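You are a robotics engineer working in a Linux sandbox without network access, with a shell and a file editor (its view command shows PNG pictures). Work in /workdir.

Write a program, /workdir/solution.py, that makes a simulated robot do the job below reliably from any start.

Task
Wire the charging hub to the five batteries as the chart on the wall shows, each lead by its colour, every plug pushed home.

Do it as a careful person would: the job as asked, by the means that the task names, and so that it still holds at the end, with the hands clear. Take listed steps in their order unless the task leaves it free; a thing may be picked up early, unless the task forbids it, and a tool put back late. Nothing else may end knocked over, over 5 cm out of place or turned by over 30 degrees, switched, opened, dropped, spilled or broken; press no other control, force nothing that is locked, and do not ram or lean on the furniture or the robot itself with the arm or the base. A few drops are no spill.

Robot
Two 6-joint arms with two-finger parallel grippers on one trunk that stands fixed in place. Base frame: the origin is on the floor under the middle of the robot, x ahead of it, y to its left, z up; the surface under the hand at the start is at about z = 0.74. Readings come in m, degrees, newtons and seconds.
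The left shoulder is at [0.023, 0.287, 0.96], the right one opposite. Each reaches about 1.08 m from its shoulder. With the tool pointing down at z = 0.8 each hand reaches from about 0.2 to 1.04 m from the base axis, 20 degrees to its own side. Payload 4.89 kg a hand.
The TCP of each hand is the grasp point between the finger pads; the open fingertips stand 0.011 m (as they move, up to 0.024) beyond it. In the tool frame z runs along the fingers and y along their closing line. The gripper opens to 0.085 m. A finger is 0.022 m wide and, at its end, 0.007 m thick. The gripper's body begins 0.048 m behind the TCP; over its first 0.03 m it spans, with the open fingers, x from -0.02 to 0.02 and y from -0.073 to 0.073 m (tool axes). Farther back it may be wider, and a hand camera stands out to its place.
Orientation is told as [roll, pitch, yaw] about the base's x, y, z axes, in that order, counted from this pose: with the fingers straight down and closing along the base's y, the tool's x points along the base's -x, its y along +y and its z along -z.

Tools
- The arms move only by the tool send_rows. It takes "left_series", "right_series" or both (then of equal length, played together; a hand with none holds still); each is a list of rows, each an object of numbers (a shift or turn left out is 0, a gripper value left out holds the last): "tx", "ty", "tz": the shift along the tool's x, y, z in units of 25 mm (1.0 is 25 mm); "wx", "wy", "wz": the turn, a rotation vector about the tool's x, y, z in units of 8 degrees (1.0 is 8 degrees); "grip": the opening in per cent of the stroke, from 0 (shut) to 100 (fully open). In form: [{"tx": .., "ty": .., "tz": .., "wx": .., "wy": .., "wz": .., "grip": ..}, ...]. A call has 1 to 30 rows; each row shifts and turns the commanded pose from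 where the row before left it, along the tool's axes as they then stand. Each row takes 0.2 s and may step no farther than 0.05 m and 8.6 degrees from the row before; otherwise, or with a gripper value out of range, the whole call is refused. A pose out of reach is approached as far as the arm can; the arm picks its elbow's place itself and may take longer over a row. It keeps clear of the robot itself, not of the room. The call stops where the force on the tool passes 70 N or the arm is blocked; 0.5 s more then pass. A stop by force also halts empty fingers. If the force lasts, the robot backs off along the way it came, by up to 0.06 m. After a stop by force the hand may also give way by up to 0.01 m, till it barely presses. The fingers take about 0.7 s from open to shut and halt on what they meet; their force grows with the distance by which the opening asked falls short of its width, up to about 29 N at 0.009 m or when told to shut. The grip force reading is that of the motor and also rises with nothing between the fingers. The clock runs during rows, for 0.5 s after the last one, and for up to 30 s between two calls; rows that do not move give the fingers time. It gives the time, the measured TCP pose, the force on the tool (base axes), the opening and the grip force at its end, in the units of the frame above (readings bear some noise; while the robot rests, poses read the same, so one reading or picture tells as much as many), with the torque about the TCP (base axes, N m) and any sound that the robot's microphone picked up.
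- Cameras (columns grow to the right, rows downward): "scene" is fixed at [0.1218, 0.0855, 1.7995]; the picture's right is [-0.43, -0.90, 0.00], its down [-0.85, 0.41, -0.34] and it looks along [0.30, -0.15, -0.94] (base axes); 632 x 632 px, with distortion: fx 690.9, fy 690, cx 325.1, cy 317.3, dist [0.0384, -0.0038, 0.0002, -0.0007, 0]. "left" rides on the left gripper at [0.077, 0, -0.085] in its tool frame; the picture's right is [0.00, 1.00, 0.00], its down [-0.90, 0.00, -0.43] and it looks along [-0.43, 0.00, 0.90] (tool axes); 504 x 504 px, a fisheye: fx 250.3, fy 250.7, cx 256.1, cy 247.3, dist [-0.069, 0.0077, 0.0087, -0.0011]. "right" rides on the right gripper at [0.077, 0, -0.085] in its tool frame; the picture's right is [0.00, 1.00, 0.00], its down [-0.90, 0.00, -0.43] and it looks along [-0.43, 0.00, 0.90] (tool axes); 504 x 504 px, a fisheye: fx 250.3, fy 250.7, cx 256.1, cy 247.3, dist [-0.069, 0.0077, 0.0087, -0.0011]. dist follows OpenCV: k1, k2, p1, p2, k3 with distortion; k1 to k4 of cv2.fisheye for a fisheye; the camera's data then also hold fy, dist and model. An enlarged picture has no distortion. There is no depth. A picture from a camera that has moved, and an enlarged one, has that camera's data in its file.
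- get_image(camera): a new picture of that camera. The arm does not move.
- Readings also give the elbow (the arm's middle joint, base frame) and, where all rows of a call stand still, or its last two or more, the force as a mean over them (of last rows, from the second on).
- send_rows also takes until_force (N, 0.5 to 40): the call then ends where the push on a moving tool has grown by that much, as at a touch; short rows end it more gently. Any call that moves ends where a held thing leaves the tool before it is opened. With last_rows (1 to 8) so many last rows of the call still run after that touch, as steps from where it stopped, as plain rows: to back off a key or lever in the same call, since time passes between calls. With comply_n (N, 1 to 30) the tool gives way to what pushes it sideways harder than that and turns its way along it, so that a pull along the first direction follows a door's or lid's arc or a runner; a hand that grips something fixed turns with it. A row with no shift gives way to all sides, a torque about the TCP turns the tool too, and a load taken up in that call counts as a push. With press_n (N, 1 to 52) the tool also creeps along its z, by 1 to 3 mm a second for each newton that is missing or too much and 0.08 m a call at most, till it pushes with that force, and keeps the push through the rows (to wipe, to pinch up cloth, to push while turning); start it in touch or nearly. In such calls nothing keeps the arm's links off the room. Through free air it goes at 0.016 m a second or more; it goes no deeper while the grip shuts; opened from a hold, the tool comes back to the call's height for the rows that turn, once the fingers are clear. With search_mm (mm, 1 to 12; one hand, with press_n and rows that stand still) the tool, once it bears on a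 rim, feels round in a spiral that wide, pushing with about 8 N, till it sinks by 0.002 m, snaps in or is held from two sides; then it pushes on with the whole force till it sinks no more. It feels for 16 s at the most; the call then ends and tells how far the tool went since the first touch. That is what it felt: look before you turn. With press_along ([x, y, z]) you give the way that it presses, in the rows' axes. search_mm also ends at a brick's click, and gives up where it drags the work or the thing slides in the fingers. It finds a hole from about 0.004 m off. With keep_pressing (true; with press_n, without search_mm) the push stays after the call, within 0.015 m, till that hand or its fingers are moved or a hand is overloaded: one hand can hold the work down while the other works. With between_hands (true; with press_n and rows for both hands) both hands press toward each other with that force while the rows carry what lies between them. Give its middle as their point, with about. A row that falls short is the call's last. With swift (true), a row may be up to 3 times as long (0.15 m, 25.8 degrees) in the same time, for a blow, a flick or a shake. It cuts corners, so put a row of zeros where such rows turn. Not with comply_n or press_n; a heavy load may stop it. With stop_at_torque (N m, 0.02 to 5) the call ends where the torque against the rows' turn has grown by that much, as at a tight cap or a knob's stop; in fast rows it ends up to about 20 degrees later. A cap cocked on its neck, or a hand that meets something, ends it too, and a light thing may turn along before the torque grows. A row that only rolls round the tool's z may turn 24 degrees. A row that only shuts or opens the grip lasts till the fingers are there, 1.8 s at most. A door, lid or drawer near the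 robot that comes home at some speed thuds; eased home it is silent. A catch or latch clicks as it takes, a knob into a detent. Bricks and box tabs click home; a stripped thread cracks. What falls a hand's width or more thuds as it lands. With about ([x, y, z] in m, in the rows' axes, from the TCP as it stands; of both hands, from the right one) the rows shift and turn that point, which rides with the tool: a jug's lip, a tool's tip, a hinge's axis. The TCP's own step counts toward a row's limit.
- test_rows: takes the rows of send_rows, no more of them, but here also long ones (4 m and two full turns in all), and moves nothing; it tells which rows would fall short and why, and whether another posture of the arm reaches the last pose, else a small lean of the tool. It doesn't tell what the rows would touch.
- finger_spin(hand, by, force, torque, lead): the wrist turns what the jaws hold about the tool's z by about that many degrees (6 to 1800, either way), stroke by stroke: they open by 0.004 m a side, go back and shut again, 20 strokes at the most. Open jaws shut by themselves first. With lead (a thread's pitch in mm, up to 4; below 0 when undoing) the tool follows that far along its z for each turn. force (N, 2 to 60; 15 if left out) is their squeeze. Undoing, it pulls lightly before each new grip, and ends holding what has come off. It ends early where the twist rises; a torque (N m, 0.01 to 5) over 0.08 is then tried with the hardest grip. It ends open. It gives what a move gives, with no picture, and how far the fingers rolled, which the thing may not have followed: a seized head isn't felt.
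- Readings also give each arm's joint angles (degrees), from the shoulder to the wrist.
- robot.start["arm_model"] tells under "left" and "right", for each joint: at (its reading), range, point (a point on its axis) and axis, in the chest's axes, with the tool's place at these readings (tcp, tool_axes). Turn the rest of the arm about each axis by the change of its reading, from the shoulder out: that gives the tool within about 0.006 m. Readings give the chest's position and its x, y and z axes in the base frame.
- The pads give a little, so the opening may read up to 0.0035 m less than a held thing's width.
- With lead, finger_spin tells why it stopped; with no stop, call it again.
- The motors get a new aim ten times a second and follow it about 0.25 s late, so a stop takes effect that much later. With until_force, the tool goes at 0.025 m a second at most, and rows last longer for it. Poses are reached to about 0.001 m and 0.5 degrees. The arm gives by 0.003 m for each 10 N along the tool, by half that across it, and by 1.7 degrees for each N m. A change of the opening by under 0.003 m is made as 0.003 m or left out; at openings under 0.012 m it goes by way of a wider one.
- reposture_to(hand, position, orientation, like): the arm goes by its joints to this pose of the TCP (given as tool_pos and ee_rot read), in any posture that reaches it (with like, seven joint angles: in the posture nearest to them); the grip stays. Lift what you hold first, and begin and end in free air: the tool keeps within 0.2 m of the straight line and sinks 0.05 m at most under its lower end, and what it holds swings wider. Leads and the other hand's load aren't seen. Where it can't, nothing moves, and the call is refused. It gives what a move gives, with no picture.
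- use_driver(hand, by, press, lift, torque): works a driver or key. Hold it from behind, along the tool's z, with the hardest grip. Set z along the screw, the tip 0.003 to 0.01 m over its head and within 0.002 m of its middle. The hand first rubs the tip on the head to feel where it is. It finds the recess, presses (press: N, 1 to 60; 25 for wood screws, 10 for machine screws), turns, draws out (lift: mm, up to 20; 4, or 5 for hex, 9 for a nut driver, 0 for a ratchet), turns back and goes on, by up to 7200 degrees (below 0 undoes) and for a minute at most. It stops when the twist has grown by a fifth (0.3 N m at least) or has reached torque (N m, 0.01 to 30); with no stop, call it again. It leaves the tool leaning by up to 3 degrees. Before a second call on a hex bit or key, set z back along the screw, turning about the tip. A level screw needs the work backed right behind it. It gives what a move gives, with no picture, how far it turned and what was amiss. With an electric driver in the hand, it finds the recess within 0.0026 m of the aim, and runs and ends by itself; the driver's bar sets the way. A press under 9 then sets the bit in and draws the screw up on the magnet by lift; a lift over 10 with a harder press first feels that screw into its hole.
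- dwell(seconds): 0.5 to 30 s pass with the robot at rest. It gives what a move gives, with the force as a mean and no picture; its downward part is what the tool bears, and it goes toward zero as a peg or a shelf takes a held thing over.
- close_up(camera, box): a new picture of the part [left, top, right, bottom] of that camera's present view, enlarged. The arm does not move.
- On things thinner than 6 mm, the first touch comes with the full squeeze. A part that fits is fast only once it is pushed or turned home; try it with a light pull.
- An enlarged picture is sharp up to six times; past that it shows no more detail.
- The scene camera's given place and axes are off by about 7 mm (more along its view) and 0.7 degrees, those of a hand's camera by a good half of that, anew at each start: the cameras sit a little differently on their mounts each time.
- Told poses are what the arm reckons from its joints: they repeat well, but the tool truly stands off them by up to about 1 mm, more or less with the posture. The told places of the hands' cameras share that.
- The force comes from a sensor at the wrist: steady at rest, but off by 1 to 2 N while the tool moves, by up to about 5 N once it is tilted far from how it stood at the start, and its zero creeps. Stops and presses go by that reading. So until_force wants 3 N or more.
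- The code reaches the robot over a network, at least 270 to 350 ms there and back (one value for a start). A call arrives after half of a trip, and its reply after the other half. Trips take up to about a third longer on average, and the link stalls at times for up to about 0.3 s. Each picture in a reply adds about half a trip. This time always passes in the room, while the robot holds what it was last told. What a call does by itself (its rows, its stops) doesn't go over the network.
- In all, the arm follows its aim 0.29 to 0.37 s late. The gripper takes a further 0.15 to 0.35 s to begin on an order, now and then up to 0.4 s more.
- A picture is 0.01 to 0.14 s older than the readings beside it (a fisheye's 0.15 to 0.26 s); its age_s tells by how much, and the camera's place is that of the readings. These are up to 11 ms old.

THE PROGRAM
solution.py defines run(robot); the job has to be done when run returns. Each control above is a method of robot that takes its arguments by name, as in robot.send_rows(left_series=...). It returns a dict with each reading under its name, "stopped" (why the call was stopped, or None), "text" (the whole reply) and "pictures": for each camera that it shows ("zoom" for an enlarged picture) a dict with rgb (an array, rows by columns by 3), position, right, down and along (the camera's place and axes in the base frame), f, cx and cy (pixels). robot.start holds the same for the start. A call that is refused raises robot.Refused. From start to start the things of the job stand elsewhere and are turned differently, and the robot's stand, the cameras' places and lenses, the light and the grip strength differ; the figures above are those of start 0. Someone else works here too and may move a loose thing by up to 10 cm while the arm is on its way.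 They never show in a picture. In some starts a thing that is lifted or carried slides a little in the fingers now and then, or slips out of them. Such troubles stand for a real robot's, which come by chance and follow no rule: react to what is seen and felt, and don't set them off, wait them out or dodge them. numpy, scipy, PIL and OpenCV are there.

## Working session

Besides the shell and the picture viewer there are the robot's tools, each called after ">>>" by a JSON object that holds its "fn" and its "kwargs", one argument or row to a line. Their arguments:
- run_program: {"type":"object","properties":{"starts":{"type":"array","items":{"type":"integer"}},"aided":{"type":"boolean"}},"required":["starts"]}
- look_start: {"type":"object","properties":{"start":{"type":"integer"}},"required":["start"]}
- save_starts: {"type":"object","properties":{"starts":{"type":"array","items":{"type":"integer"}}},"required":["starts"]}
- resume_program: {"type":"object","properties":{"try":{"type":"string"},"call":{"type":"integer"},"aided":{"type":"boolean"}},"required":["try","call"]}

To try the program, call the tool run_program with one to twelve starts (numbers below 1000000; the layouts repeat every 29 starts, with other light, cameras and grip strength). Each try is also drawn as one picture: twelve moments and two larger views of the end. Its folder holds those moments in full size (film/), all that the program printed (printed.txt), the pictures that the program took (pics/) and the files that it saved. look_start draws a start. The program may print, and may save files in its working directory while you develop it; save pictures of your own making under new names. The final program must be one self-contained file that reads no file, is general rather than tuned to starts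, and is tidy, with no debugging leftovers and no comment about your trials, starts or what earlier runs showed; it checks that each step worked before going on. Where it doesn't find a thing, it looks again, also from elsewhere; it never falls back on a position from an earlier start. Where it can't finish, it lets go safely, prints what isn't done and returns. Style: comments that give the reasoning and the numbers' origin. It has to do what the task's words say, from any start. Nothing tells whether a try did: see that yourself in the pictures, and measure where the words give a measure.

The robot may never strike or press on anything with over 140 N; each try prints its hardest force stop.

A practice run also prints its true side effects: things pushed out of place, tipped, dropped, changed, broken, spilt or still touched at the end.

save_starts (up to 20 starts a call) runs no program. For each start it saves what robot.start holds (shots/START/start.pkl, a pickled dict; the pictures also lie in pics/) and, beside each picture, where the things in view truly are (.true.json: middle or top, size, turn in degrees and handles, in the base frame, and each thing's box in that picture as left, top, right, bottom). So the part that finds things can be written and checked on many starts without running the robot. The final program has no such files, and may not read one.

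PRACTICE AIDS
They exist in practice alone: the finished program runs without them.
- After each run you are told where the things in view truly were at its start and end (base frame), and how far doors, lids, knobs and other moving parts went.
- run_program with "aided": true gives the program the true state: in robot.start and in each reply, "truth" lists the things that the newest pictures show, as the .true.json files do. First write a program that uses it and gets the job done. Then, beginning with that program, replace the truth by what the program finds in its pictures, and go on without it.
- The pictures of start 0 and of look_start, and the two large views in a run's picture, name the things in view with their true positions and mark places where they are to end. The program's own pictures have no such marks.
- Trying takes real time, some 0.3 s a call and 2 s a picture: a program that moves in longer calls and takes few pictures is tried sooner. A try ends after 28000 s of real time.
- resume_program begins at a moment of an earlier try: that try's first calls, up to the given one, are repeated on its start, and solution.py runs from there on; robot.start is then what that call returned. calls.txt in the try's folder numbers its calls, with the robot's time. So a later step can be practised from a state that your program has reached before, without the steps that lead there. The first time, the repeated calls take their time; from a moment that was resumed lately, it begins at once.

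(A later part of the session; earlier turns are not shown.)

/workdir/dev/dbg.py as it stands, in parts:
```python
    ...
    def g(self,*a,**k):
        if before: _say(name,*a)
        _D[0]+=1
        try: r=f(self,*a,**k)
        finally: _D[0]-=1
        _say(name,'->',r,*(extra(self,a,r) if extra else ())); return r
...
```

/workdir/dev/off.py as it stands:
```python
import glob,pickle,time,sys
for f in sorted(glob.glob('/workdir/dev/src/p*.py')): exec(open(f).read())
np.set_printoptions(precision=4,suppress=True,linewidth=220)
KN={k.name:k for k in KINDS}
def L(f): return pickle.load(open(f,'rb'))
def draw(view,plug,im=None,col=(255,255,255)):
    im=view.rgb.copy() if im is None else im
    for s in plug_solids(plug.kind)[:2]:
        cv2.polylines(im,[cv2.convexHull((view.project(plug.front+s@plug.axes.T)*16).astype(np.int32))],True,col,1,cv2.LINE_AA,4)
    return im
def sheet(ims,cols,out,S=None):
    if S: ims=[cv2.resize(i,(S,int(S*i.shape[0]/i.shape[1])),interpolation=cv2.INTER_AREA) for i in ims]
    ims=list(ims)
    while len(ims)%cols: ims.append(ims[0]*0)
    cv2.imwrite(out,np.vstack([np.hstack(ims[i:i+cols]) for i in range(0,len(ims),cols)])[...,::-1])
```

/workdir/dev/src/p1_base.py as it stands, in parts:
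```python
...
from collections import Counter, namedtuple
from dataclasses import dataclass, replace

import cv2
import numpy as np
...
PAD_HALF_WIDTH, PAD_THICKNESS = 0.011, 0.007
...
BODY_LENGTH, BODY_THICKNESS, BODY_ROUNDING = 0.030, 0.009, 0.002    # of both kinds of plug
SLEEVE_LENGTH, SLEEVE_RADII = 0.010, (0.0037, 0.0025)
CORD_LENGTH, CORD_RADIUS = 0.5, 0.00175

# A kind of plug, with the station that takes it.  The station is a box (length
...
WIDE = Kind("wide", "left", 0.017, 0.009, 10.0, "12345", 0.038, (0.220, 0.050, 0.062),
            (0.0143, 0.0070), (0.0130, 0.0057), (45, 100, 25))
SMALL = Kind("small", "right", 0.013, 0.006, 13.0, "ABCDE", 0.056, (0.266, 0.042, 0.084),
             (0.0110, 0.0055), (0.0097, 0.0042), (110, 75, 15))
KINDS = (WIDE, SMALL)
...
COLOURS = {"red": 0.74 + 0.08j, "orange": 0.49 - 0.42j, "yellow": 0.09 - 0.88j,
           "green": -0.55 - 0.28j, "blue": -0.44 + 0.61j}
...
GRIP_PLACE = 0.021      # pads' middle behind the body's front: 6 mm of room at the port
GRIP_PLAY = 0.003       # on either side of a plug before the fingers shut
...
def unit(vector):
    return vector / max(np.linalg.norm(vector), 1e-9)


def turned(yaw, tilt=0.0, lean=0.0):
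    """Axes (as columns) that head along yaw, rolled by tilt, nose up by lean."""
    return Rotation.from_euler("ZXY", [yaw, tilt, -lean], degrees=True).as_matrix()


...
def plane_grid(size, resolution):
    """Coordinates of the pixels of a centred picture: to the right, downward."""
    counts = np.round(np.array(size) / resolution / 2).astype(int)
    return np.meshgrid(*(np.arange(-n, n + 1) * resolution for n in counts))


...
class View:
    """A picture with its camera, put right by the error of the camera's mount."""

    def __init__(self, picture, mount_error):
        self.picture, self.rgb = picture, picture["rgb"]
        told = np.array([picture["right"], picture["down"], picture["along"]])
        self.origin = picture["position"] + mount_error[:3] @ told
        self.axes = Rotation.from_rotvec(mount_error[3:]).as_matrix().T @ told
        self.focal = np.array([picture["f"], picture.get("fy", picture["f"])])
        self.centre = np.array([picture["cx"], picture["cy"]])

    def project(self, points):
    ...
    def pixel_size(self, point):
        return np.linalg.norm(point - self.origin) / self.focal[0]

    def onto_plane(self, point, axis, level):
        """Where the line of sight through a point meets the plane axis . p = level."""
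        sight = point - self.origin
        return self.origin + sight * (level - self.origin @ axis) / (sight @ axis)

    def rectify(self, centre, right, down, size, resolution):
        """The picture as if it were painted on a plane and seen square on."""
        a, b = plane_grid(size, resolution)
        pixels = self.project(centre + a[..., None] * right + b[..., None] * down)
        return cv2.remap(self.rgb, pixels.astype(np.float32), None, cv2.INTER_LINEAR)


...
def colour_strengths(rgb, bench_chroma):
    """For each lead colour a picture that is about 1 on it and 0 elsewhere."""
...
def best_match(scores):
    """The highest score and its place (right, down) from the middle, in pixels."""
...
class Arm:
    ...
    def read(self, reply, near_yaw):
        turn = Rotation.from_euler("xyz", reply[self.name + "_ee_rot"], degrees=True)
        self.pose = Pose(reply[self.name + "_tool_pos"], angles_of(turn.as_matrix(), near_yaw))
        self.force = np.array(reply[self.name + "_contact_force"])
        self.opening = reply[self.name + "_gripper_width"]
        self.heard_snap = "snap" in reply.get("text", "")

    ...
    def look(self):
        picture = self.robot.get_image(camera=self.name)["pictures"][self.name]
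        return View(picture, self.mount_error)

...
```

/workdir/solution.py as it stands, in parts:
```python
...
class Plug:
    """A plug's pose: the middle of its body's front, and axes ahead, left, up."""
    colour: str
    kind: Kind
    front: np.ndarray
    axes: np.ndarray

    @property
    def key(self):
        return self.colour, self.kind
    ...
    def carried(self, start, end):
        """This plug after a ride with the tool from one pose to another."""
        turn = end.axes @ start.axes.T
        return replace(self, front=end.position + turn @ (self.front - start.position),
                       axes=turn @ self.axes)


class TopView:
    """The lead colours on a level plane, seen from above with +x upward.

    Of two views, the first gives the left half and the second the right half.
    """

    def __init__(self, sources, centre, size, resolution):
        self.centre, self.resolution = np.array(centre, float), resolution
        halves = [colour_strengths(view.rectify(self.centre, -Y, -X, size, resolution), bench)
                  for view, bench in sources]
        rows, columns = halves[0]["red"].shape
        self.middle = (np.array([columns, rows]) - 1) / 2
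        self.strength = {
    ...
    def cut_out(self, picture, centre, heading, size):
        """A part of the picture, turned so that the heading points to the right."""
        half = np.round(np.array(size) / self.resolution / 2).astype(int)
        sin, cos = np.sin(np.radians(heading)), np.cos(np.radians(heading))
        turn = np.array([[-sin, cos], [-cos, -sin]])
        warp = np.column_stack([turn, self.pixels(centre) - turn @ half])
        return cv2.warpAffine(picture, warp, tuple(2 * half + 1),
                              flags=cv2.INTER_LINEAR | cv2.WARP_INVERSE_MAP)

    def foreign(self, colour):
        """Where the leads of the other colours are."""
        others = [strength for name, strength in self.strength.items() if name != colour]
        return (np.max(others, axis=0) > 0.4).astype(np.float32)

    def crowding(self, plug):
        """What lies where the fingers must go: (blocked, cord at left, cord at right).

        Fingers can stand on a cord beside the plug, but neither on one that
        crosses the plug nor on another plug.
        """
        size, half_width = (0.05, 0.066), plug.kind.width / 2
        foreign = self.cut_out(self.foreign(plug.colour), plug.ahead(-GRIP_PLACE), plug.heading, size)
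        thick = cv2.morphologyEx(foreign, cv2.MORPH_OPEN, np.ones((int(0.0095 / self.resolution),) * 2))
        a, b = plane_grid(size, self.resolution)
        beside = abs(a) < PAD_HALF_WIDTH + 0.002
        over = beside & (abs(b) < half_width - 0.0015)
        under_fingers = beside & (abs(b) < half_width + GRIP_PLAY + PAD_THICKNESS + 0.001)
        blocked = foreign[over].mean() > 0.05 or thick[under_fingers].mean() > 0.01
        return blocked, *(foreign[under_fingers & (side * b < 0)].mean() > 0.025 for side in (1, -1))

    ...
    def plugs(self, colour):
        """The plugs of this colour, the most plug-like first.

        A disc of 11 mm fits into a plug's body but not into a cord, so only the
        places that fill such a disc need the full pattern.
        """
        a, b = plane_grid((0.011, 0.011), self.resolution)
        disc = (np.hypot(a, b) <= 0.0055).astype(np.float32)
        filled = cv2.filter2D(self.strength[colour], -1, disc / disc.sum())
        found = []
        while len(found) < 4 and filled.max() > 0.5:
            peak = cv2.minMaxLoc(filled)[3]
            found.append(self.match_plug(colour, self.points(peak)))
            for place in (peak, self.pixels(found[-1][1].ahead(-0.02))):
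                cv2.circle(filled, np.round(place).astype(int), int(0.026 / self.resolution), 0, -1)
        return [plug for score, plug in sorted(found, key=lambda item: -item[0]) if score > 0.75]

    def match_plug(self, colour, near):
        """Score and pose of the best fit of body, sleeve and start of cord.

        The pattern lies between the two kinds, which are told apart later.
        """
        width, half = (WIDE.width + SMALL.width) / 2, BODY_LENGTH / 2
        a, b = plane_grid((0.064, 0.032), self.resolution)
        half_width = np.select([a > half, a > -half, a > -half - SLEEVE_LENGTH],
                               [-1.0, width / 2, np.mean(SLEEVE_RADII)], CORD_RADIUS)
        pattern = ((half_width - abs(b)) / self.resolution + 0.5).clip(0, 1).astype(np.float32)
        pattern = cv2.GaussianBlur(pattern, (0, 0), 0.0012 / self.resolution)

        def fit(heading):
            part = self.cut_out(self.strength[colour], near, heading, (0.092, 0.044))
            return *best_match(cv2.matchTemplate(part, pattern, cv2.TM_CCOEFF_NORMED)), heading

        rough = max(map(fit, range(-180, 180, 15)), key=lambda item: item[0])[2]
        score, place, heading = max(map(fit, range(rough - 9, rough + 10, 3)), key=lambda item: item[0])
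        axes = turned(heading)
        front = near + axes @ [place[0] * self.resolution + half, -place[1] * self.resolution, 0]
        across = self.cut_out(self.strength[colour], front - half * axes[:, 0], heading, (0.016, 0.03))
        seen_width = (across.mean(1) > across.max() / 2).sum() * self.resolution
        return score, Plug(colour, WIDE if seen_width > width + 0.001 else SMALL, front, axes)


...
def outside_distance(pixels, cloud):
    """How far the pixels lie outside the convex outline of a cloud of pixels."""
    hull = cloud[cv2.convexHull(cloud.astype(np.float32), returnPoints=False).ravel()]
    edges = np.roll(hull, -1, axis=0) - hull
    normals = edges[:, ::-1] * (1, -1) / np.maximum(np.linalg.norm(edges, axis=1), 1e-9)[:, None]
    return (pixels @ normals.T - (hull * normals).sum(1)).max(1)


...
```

View /workdir/v/a.png

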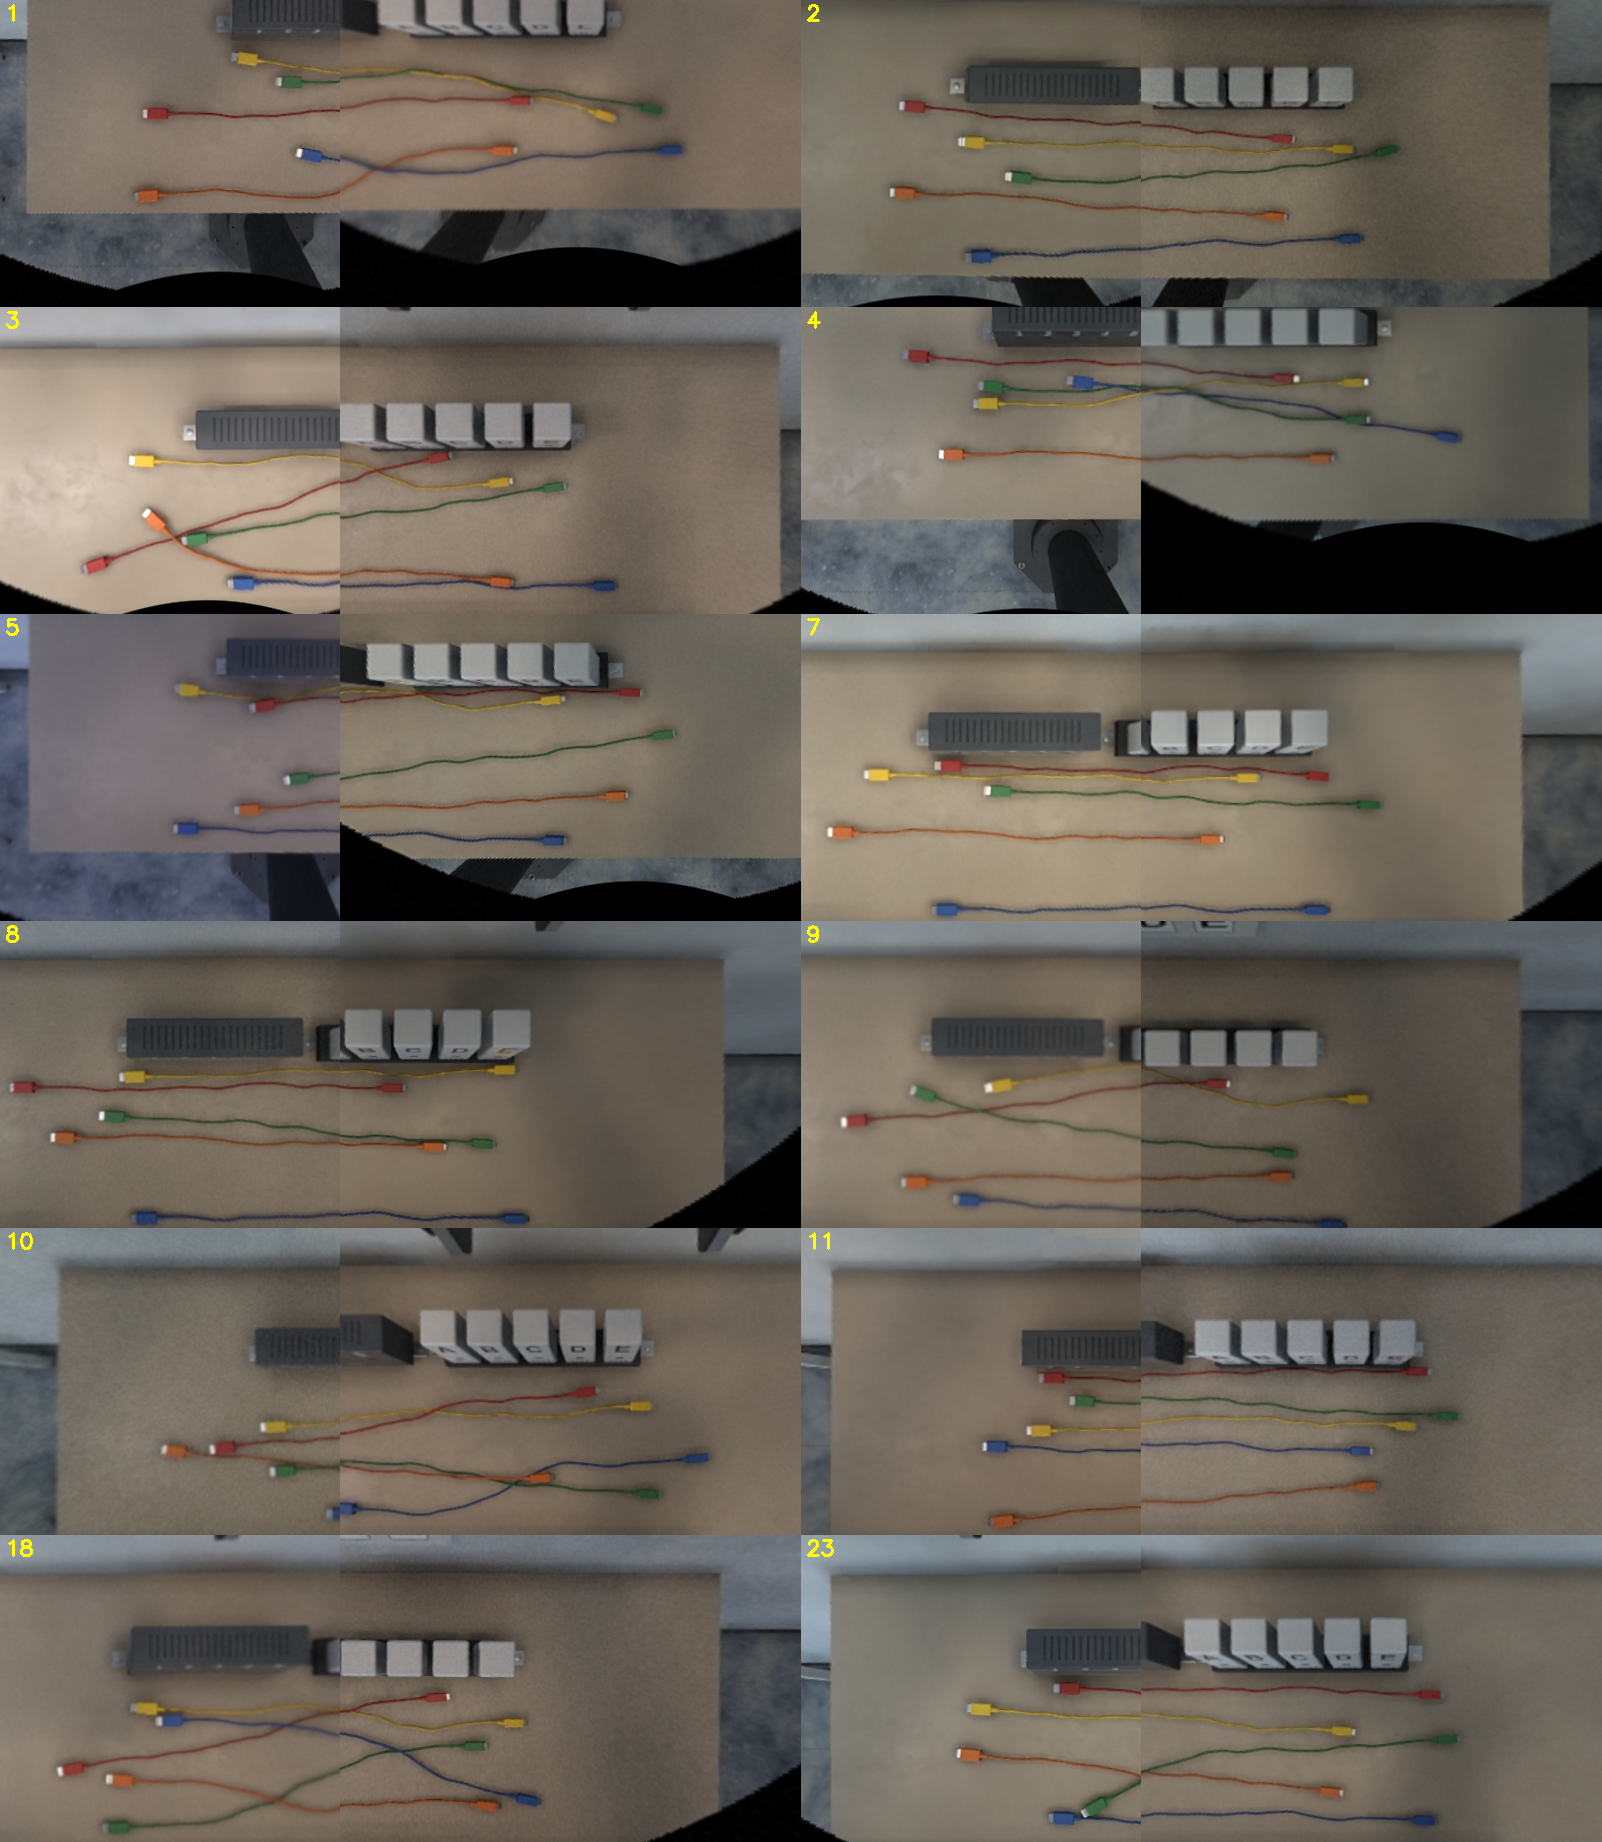

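```bash
cd /workdir && cp -r dev/src dev/src_011 && cat > dev/src/p3_plugs.py <<'E'
# --- Plugs -------------------------------------------------------------------
@dataclass(frozen=True, eq=False)
class Plug:
    """A plug's pose: the middle of its body's front, and axes ahead, left, up."""
    colour: str
    kind: Kind
    front: np.ndarray
    axes: np.ndarray

    @property
    def key(self):
        return self.colour, self.kind

    @property
    def heading(self):
        return np.degrees(np.arctan2(self.axes[1, 0], self.axes[0, 0]))

    @property
    def pitch(self):
        return np.degrees(np.arcsin(self.axes[2, 0]))

    @property
    def lies_flat(self):
        return abs(self.axes[2, 2]) > np.cos(np.radians(15))

    @property
    def middle(self):
        return self.ahead(-BODY_LENGTH / 2)

    @property
    def tip(self):
        return self.ahead(self.kind.blade)

    @property
    def tail(self):
        return self.ahead(-BODY_LENGTH - SLEEVE_LENGTH)

    def ahead(self, distance):
        return self.front + distance * self.axes[:, 0]

    def solids(self):
        return [self.front + points @ self.axes.T for points in plug_solids(self.kind)]

    def lowest(self):
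        return min(self.solids()[0][:, 2].min(), self.tip[2] - BLADE_THICKNESS / 2)

    def moved(self, shift, turn=(0.0, 0.0, 0.0)):
        """Shifted along its own axes and turned about its middle."""
        axes = self.axes @ Rotation.from_rotvec(turn, degrees=True).as_matrix()
        front = self.middle + self.axes @ shift + BODY_LENGTH / 2 * axes[:, 0]
        return replace(self, front=front, axes=axes)

    def carried(self, start, end):
        """This plug after a ride with the tool from one pose to another."""
        turn = end.axes @ start.axes.T
        return replace(self, front=end.position + turn @ (self.front - start.position),
                       axes=turn @ self.axes)


@lru_cache(maxsize=None)
def plug_solids(kind):
    """Points on a plug's convex parts: rounded body, sleeve, start of the cord."""
    signs = np.array([(i, j, k) for i in (-1, 1) for j in (-1, 1) for k in (-1, 1)])
    arc = np.array([unit(np.array(v, float)) for v in np.ndindex(3, 3, 3) if max(v) == 2])
    core = np.array([BODY_LENGTH, kind.width, BODY_THICKNESS]) / 2 - BODY_ROUNDING
    body = (signs[:, None] * (core + BODY_ROUNDING * arc)).reshape(-1, 3) - BODY_LENGTH / 2 * X
    phase = np.linspace(0, 2 * np.pi, 16, endpoint=False)[:, None]
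    ring = np.cos(phase) * Y + np.sin(phase) * Z
    tail = BODY_LENGTH + SLEEVE_LENGTH
    sleeve = np.vstack([SLEEVE_RADII[0] * ring - BODY_LENGTH * X, SLEEVE_RADII[1] * ring - tail * X])
    cord = np.vstack([CORD_RADIUS * ring - tail * X, CORD_RADIUS * ring - (tail + 0.02) * X])
    return body, sleeve, cord


# A place on a cord: how far it is from the plug, and which way the plug lies.
CordPlace = namedtuple("CordPlace", "length point heading shows")


class TopView:
    """The lead colours on a level plane, seen from above with +x upward.

    Of two views, the first gives the left half and the second the right half.
    """

    def __init__(self, views, centre, size, resolution):
        self.views, self.centre, self.resolution = views, np.array(centre, float), resolution
        halves = [colour_strengths(view.rectify(self.centre, -Y, -X, size, resolution), view.bench_chroma)
                  for view in views]
        rows, columns = halves[0]["red"].shape
        self.middle = (np.array([columns, rows]) - 1) / 2
        self.strength = {
            colour: np.hstack([halves[0][colour][:, :columns // 2],
                               halves[-1][colour][:, columns // 2:]]).clip(0, 1)
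            for colour in COLOURS}

    def points(self, pixels):
        offset = (np.asarray(pixels) - self.middle) * self.resolution
        return self.centre - offset[..., :1] * Y - offset[..., 1:] * X

    def pixels(self, points):
        return self.middle - (np.asarray(points) - self.centre)[..., 1::-1] / self.resolution

    def sample(self, picture, points):
        pixels = self.pixels(points).astype(np.float32)
        return cv2.remap(picture, pixels.reshape(1, -1, 2), None, cv2.INTER_LINEAR).reshape(pixels.shape[:-1])

    def shows_at(self, point):
        """Where a point above the plane comes to lie in this picture."""
        return self.views[0 if point[1] > self.centre[1] else -1].onto_plane(point, Z, self.centre[2])

    def cut_out(self, picture, centre, heading, size):
        """A part of the picture, turned so that the heading points to the right."""
        half = np.round(np.array(size) / self.resolution / 2).astype(int)
        sin, cos = np.sin(np.radians(heading)), np.cos(np.radians(heading))
        turn = np.array([[-sin, cos], [-cos, -sin]])
        warp = np.column_stack([turn, self.pixels(centre) - turn @ half])
        return cv2.warpAffine(picture, warp, tuple(2 * half + 1),
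                              flags=cv2.INTER_LINEAR | cv2.WARP_INVERSE_MAP)

    def foreign(self, colour):
        """Where the leads of the other colours are."""
        others = [strength for name, strength in self.strength.items() if name != colour]
        return (np.max(others, axis=0) > 0.4).astype(np.float32)

    def crowding(self, plug):
        """What lies where the fingers must go: (blocked, cord at left, cord at right).

        Fingers can stand on a cord beside the plug, but neither on one that
        crosses the plug nor on another plug, which is anything over 9 mm wide.
        """
        size, half_width = (0.05, 0.066), plug.kind.width / 2
        foreign = self.cut_out(self.foreign(plug.colour), self.shows_at(plug.ahead(-GRIP_PLACE)),
                               plug.heading, size)
        thick = cv2.morphologyEx(foreign, cv2.MORPH_OPEN, np.ones((int(0.0095 / self.resolution),) * 2))
        a, b = plane_grid(size, self.resolution)
        beside = abs(a) < PAD_HALF_WIDTH + 0.002
        over = beside & (abs(b) < half_width - 0.0015)
        under_fingers = beside & (abs(b) < half_width + GRIP_PLAY + PAD_THICKNESS + 0.001)
        blocked = foreign[over].mean() > 0.05 or thick[under_fingers].mean() > 0.01
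        return blocked, *(foreign[under_fingers & (side * b < 0)].mean() > 0.025 for side in (1, -1))

    def trace_cord(self, plug):
        """Follow the cord from a plug in steps of 6 mm for as long as it shows."""
        point, heading, places = self.shows_at(plug.tail), plug.heading, []
        turns, reach = np.arange(-32, 33, 4), np.arange(0.003, 0.02, 0.002)[:, None, None]
        for length in np.arange(0.006, CORD_LENGTH, 0.006):
            angles = np.radians(heading + turns)
            ways = -np.column_stack([np.cos(angles), np.sin(angles), 0 * angles])
            seen = self.sample(self.strength[plug.colour], point + reach * ways)
            best = np.argmax(seen.mean(0) - abs(turns) / 400)   # straight on where it is hidden
            point, heading = point + 0.006 * ways[best], heading + turns[best]
            places.append(CordPlace(length, point, heading, seen[:3, best].min() > 0.3))
            if len(places) > 8 and not any(place.shows for place in places[-9:]):
                break
        while places and not places[-1].shows:
            places.pop()
        return places

    def covers(self, plug):
        """{colour: how near to the plug that lead lies on top of this one}."""
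        places = [(0.0, plug.ahead(-back)) for back in np.arange(0.002, 0.04, 0.002)]
        places += [(place.length, place.point + forth * turned(place.heading)[:, 0])
                   for place in self.trace_cord(plug) if not place.shows for forth in (-0.001, 0.001, 0.003)]
        lengths, points = map(np.array, zip(*places))
        on_top = {colour: self.sample(strength, points) > 0.5
                  for colour, strength in self.strength.items() if colour != plug.colour}
        return {colour: lengths[seen].min() for colour, seen in on_top.items() if seen.any()}

    def plugs(self, colour):
        """The plugs of this colour, the most plug-like first.

        A disc of 11 mm nearly fits into a plug's body but not into a cord, so
        only the places that fill half of it need the full pattern.
        """
        a, b = plane_grid((0.011, 0.011), self.resolution)
        disc = (np.hypot(a, b) <= 0.0055).astype(np.float32)
        filled = cv2.filter2D(self.strength[colour], -1, disc / disc.sum())
        found = []
        while len(found) < 4 and filled.max() > 0.5:
            peak = cv2.minMaxLoc(filled)[3]
            found.append(self.match_plug(colour, self.points(peak)))
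            for place in (peak, self.pixels(found[-1][1].ahead(-0.02))):
                cv2.circle(filled, np.round(place).astype(int), int(0.026 / self.resolution), 0, -1)
        return [plug for score, plug in sorted(found, key=lambda item: -item[0]) if score > 0.72]

    def match_plug(self, colour, near):
        """Score and pose of the best fit of body, sleeve and start of cord.

        The pattern's width suits both kinds, which are told apart later.
        """
        width, half = 0.014, BODY_LENGTH / 2
        a, b = plane_grid((0.064, 0.032), self.resolution)
        half_width = np.select([a > half, a > -half, a > -half - SLEEVE_LENGTH],
                               [-1.0, width / 2, np.mean(SLEEVE_RADII)], CORD_RADIUS)
        pattern = ((half_width - abs(b)) / self.resolution + 0.5).clip(0, 1).astype(np.float32)
        pattern = cv2.GaussianBlur(pattern, (0, 0), 0.0012 / self.resolution)

        def fit(heading):
            part = self.cut_out(self.strength[colour], near, heading, (0.092, 0.044))
            return *best_match(cv2.matchTemplate(part, pattern, cv2.TM_CCOEFF_NORMED)), heading

        rough = max(map(fit, range(-180, 180, 15)), key=lambda item: item[0])[2]
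        score, place, heading = max(map(fit, range(rough - 9, rough + 10, 3)), key=lambda item: item[0])
        axes = turned(heading)
        front = near + axes @ [place[0] * self.resolution + half, -place[1] * self.resolution, 0]
        across = self.cut_out(self.strength[colour], front - half * axes[:, 0], heading, (0.016, 0.03))
        seen_width = (across.mean(1) > across.max() / 2).sum() * self.resolution
        return score, Plug(colour, WIDE if seen_width > WIDE.width - 0.001 else SMALL, front, axes)


def outside_distance(pixels, cloud):
    """How far the pixels lie outside the convex outline of a cloud of pixels."""
    hull = cloud[cv2.convexHull(cloud.astype(np.float32), returnPoints=False).ravel()]
    edges = np.roll(hull, -1, axis=0) - hull
    normals = edges[:, ::-1] * (1, -1) / np.maximum(np.linalg.norm(edges, axis=1), 1e-9)[:, None]
    return (pixels @ normals.T - (hull * normals).sum(1)).max(1)


# How far a plug may be from its guessed pose: ahead, left, up, roll, pitch, yaw.
LYING = np.array([0.004, 0.004, 0.001, 1.0, 3.0, 5.0])
TUMBLED = np.array([0.008, 0.006, 0.008, 25.0, 12.0, 10.0])
HELD = np.array([0.004, 0.001, 0.0015, 8.0, 5.0, 1.0])
TOUCHING = np.array([0.004, 0.001, 0.004, 8.0, 4.0, 1.0])
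SEATED = np.array([0.0007, 0.001, 0.0003, 0.5, 0.5, 1.5])
AJAR = np.array([0.002, 0.002, 0.001, 2.0, 3.0, 6.0])


class Outline:
    """The edge of a plug's colour in an enlarged picture, to fit its shape to."""

    def __init__(self, view, guess):
        self.view = view
        strength = colour_strengths(view.rgb, view.bench_chroma)[guess.colour]
        strength = cv2.GaussianBlur(strength, (0, 0), 1.0)
        inside = np.zeros(strength.shape, np.uint8)
        cv2.fillConvexPoly(inside, self.hull(guess).round().astype(np.int32), 1)
        level = np.percentile(strength[inside > 0], 75) if inside.any() else 0.0
        contours, _ = cv2.findContours((strength > level / 2).astype(np.uint8),
                                       cv2.RETR_EXTERNAL, cv2.CHAIN_APPROX_NONE)
        edge = np.vstack(contours)[::3, 0].astype(float) if level > 0.4 else np.zeros((0, 2))
        self.edge = edge[np.all((edge > 1) & (edge < np.array(strength.shape[::-1]) - 2), axis=1)]

    def hull(self, plug):
        return cv2.convexHull(self.view.project(plug.solids()[0]).astype(np.float32))

    def distances(self, plug, fatness, pixels):
        """How far the pixels lie outside the plug, and the part that is nearest."""
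        parts = [outside_distance(pixels, self.view.project(solid)) for solid in plug.solids()]
        return np.min(parts, axis=0) * self.view.pixel_size(plug.middle) + fatness, np.argmin(parts, axis=0)

    def fit(self, guess, spread, contact=None):
        """The plug that fits best, and the share of its outline that is borne out.

        One picture tells the distance poorly.  contact helps with that: given a
        plug, it tells how many tolerances that is off what it is known to touch.
        A seventh unknown lets blur and shading make the outline fatter or thinner.
        """
        def placed(values):
            return guess.moved(values[:3] * spread[:3], values[3:6] * spread[3:]), values[6] * 0.0001

        def misfit(values, pixels, tolerance):
            plug, fatness = placed(values)
            errors = np.arctan(self.distances(plug, fatness, pixels)[0] / tolerance) * tolerance
            # Neighbouring pixels err alike: they count as 40 readings good to 0.2 mm.
            return np.concatenate([errors / 0.0002 * np.sqrt(40 / len(pixels)), values,
                                   [contact(plug)] if contact else []])

        values = np.zeros(7)
        for tolerance in (min(0.003, spread[0]), 0.0008, 0.0003):
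            distance, part = self.distances(*placed(values), self.edge)
            pixels = self.edge[(abs(distance) < 2.5 * tolerance) & (part < 2)]  # the cord may bend
            if len(pixels) < 20:
                return guess, 0.0
            values = least_squares(misfit, values, args=(pixels, tolerance), method="lm",
                                   xtol=1e-3, ftol=1e-3, max_nfev=120).x
        plug, fatness = placed(values)
        distance, part = self.distances(plug, fatness, self.edge)
        borne_out = 3 * np.sum((abs(distance) < 0.0005) & (part == 0))  # every third pixel is kept
        return plug, borne_out / cv2.arcLength(self.hull(plug), True)


def fit_loose_plug(view, rough, kinds, bench):
    """A loose plug's kind and pose, or None.

    Mostly it lies flat.  But its cord is springy and may turn it on its side or
    hold its tail up; then it still touches the bench somewhere.
    """
    def resting(kind, roll, pitch):
        plug = replace(rough, kind=kind).moved(np.zeros(3), (0, -pitch, 0)).moved(np.zeros(3), (roll, 0, 0))
        seen_at = view.onto_plane(plug.middle, Z, plug.middle[2] + bench - plug.lowest())
        return replace(plug, front=plug.front + seen_at - plug.middle)

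    def best(fits):
        return max(fits, key=lambda fit: fit[1])

    outline = Outline(view, rough)
    plug, share = best(outline.fit(resting(kind, 0, 0), LYING) for kind in kinds)
    if share < 0.8:
        other, other_share = best(
            outline.fit(resting(kind, roll, pitch), TUMBLED, lambda plug: (plug.lowest() - bench) / 0.001)
            for kind in kinds for roll, pitch in ((90, 0), (0, -15), (50, -15), (-50, -15)))
        if other_share > share + 0.08:      # more freedom always fits a little better
            plug, share = other, other_share
    return plug if share > 0.45 else None
E
python - <<'E'
import re
s=open('/workdir/dev/src/p1_base.py').read()
s=s.replace("from dataclasses import dataclass, replace\n","from dataclasses import dataclass, replace\nfrom functools import lru_cache\n")
s=s.replace("SLEEVE_LENGTH, SLEEVE_RADII = 0.010, (0.0037, 0.0025)\n","SLEEVE_LENGTH, SLEEVE_RADII = 0.010, (0.0037, 0.0025)\nBLADE_THICKNESS = 0.004\n")
s=s.replace('''    def __init__(self, picture, mount_error):
        self.picture, self.rgb = picture, picture["rgb"]''','''    def __init__(self, picture, mount_error, bench_chroma=0j):
        self.picture, self.rgb, self.bench_chroma = picture, picture["rgb"], bench_chroma''')
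s=s.replace("return View(picture, self.mount_error)","return View(picture, self.mount_error, self.bench_chroma)")
open('/workdir/dev/src/p1_base.py','w').write(s)
s=open('/workdir/dev/off.py').read()
s=s.replace("for s in plug_solids(plug.kind)[:2]:","for s in plug.solids()[:2]:").replace("view.project(plug.front+s@plug.axes.T)","view.project(s)")
s+='''
def V(d): return View(d['picture'],d['err'],d['chroma'])
def roll(p): return np.degrees(np.arctan2(p.axes[2,1],p.axes[2,2]))
'''
open('/workdir/dev/off.py','w').write(s)
E
cat > /tmp/t4.py <<'E'
exec(open('/workdir/dev/off.py').read())
ims=[]
for f in sorted(glob.glob('runs/011_start*/v*_examine.pkl')):
    d=L(f); v=V(d); top=TopView([v],d['point']+0.002*Z,(0.12,0.12),0.001)
    c=d['guess'][0] if 'guess' in d else 'orange'
    near=min(top.plugs(c),default=None,key=lambda s:np.linalg.norm(s.middle-d['point']))
    if near is None: print(f,'none'); continue
    t0=time.time(); p=fit_loose_plug(v,near,KINDS,0.7398); dt=time.time()-t0
    if p is None: print(f,'nofit'); continue
    t=min((t for n,t in d['truth'].items() if n.startswith(c) and 'plug' in n),key=lambda t:np.linalg.norm(t['centre']-p.middle))
    print(f[9:20],t['name'],p.kind.name,f"h {p.heading:.0f} p {p.pitch:.0f} r {roll(p):.0f}",np.round(((p.tip+p.tail)/2-t['centre'])*1000,1),'true',(t['yaw']+270)%360-180,t['tilt']-90,t['foot_top_z'],f'{dt:.2f}')
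    if dt>0.25: ims.append(draw(v,p))
sheet(ims,4,'v/a.png',400)
for f in sorted(glob.glob('runs/011_start*/v*_inspect.pkl')):
    d=L(f); v=V(d)
    if 'guess' not in d: continue
    c,k,fr,ax=d['guess']; g=Plug(c,KN[k],fr,ax); o=Outline(v,g)
    a,sa=o.fit(g,SEATED); b,sb=o.fit(g.moved(-0.0035*X),AJAR)
    print(f[9:20],c,k,f'{sa:.2f} {sb:.2f}',np.round((a.front-g.front)*1000,1),np.round((b.front-g.front)*1000,1),round(b.heading,1))
E
python /tmp/t4.py
```

```text
start0/v020 green wide plug wide h 96 p -0 r 0 [-0.5  0.9 -0.3] true 96.0 0 [0.74, 0.749] 0.41
start0/v024 yellow wide plug wide h 98 p -1 r -0 [ 0.5  0.7 -0.3] true 98.0 0 [0.74, 0.749] 0.34
start0/v028 yellow small plug small h -93 p 0 r -0 [ 1.1  0.2 -0.4] true -92.0 0 [0.74, 0.749] 0.39
start0/v033 green small plug small h -84 p 0 r 0 [ 0.6 -0.3 -0.3] true -84.0 0 [0.74, 0.749] 0.47
start0/v037 red small plug small h -85 p 1 r 1 [ 1.   0.3 -0.2] true -85.0 0 [0.74, 0.749] 0.53
start0/v041 red wide plug wide h 96 p -1 r -0 [-0.1  0.4 -0.2] true 96.0 0 [0.74, 0.749] 0.43
start0/v045 blue wide plug wide h 90 p -1 r 0 [-0.1  0.8 -0.4] true 90.0 0 [0.74, 0.749] 0.42
start0/v049 blue small plug small h -88 p 1 r -1 [ 1.  -0.  -0.4] true -88.0 0 [0.74, 0.749] 0.50
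start0/v053 orange wide plug wide h 88 p 0 r -0 [-0.3  0.7 -0. ] true 88.0 0 [0.74, 0.749] 0.38
start0/v057 orange small plug small h -91 p 0 r 90 [ 0.9 -0.1 -0.4] true 89.0 0 [0.74, 0.753] 2.55
start0/v060 orange small plug wide h -91 p 12 r 89 [0.9 0.9 3.5] true 89.0 0 [0.74, 0.753] 2.60
start0/v063 orange small plug small h -138 p -2 r 90 [ 0.2 -0.3 -1.6] true -47.0 -4 [0.74, 0.756] 2.57
start0/v066 orange small plug small h -138 p -2 r 90 [ 0.6 -0.3 -1.7] true -47.0 -4 [0.74, 0.756] 2.49
start0/v069 orange small plug small h -75 p -7 r 0 [ 0.8 -0.5 -3.1] true -75.0 -8 [0.739, 0.755] 0.44
start6/v020 red small plug small h -90 p -0 r 1 [-0.2  0.2 -0.3] true -90.0 0 [0.74, 0.749] 0.53
start6/v030 red small plug small h -90 p -1 r -0 [-0.3  0.2 -0.3] true -89.0 0 [0.74, 0.749] 0.46
start6/v034 red wide plug wide h 80 p 0 r -0 [-0.1  1.  -0.2] true 80.0 0 [0.74, 0.749] 0.44
start6/v038 yellow wide plug wide h 87 p -0 r -0 [ 0.1  0.8 -0.1] true 87.0 0 [0.74, 0.749] 0.36
start6/v042 yellow small plug small h -93 p -0 r -0 [-0.1 -0.7 -0.3] true -93.0 0 [0.74, 0.749] 0.41
start6/v046 orange wide plug wide h 88 p 0 r -0 [-0.2  0.5 -0.1] true 88.0 0 [0.74, 0.749] 0.40
start6/v050 orange small plug small h -94 p -1 r -0 [-0.4 -0.3 -0.3] true -93.0 0 [0.74, 0.749] 0.50
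start6/v055 green small plug small h 169 p -23 r -20 [-0.6 -0.3 -1.3] true 178.0 -23 [0.737, 0.768] 2.42
start6/v058 green small plug small h 168 p -22 r -20 [-0.9 -0.9 -1.5] true 176.0 -22 [0.738, 0.767] 2.85
start6/v061 blue wide plug wide h 77 p -1 r -0 [ 0.2  0.6 -0.2] true 77.0 0 [0.74, 0.749] 0.36
start6/v065 blue small plug small h -99 p -0 r -1 [-0.9 -0.5 -0.5] true -99.0 0 [0.74, 0.749] 0.39
start6/v072 green wide plug wide h 103 p -0 r 0 [-0.4  1.  -0.1] true 103.0 0 [0.74, 0.749] 0.47
start6/v078 green small plug small h 159 p -12 r -62 [-0.6 -0.1 -1.3] true -180.0 -12 [0.739, 0.764] 2.34
start6/v081 green small plug small h -137 p -14 r -18 [-1.  -0.3 -1.6] true -132.0 -13 [0.738, 0.762] 2.50
start6/v097 green wide plug wide h 19 p -3 r -0 [ 0.9  0.7 -2.2] true 19.0 -4 [0.739, 0.752] 0.39
start0/v071 yellow wide 0.90 0.90 [ 0.5 -0.1  0.1] [ 0.4 -0.1  0.5] 0.3
start0/v072 blue wide 0.63 0.66 [0.6 0.3 0. ] [0.6 0.2 0.6] 0.3
start0/v073 red wide 0.87 0.88 [ 0.8 -0.1  0.2] [ 0.7 -0.4  1.1] -1.5
start0/v074 green wide 0.89 0.89 [0.7 0.2 0.2] [0.4 0.5 1.5] 1.4
start0/v075 orange wide 0.86 0.86 [ 0.7 -0.3  0. ] [ 0.7 -0.3  0.1] 0.5
start0/v076 green small 0.84 0.85 [0.5 0.8 0. ] [0.5 0.8 0.1] -1.0
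start0/v077 orange small 0.23 0.87 [-2.3  1.6 -0.4] [-2.6  0.9 -0.6] -10.3
start0/v078 yellow small 0.83 0.83 [ 0.7  0.  -0.1] [ 0.9 -0.2 -0.4] -0.4
start0/v079 blue small 0.84 0.84 [0.7 0.3 0.1] [0.8 0.3 0.1] -0.4
start0/v080 red small 0.88 0.88 [0.7 0.7 0. ] [ 0.7  0.6 -0.1] -0.8
start6/v083 green wide 0.00 0.00 [0. 0. 0.] [-3.5  0.   0. ] -0.1
start6/v084 yellow wide 0.91 0.90 [0.5 0.  0.1] [0.4 0.  0.6] 0.7
start6/v085 red wide 0.85 0.84 [ 0.4 -0.1  0. ] [ 0.5 -0.  -0. ] -0.2
start6/v086 blue wide 0.72 0.81 [1.4 0.2 0.2] [ 0.6 -0.3  2.6] -1.2
start6/v087 orange wide 0.87 0.86 [ 0.6 -0.   0.2] [0.5 0.1 0.6] 1.2
start6/v088 orange small 0.86 0.86 [ 0.4 -0.  -0.1] [ 0.4 -0.1 -0.4] -0.8
start6/v089 blue small 0.82 0.82 [ 0.6 -0.   0. ] [ 0.7  0.  -0. ] -1.0
start6/v090 green small 0.82 0.82 [-2.7  0.6 -0.4] [-2.7  0.7 -0.9] -2.0
start6/v091 yellow small 0.83 0.83 [ 0.2 -0.  -0. ] [ 0.5 -0.3 -0.4] -1.6
start6/v092 red small 0.88 0.88 [ 0.5  0.5 -0. ] [ 0.6  0.5 -0.1] -0.3
start6/v101 green wide 0.89 0.89 [ 0.6 -0.   0.2] [0.6 0.  0.7] -0.1
start6/v102 yellow wide 0.90 0.90 [ 0.7 -0.1  0.1] [ 0.7 -0.1  0.6] 0.8
start6/v103 red wide 0.86 0.86 [ 0.6 -0.1  0.1] [ 0.7 -0.1  0. ] -0.3
start6/v104 blue wide 0.73 0.82 [1.4 0.1 0.3] [ 0.7 -0.3  2.2] -1.0
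start6/v105 orange wide 0.86 0.87 [0.7 0.1 0.2] [0.7 0.3 0.6] 0.9
start6/v106 orange small 0.85 0.86 [ 0.2 -0.  -0.1] [ 0.2 -0.1 -0.3] -0.7
start6/v107 blue small 0.83 0.83 [0.4 0.2 0. ] [ 0.4  0.3 -0.1] -0.7
start6/v108 green small 0.15 0.85 [1.3 2.1 0.1] [-3.3  1.1 -0.6] -4.9
start6/v109 yellow small 0.82 0.83 [ 0.   0.  -0.1] [ 0.3 -0.3 -0.5] -1.5
start6/v110 red small 0.88 0.88 [ 0.3  0.5 -0. ] [ 0.3  0.5 -0.1] -0.4
```

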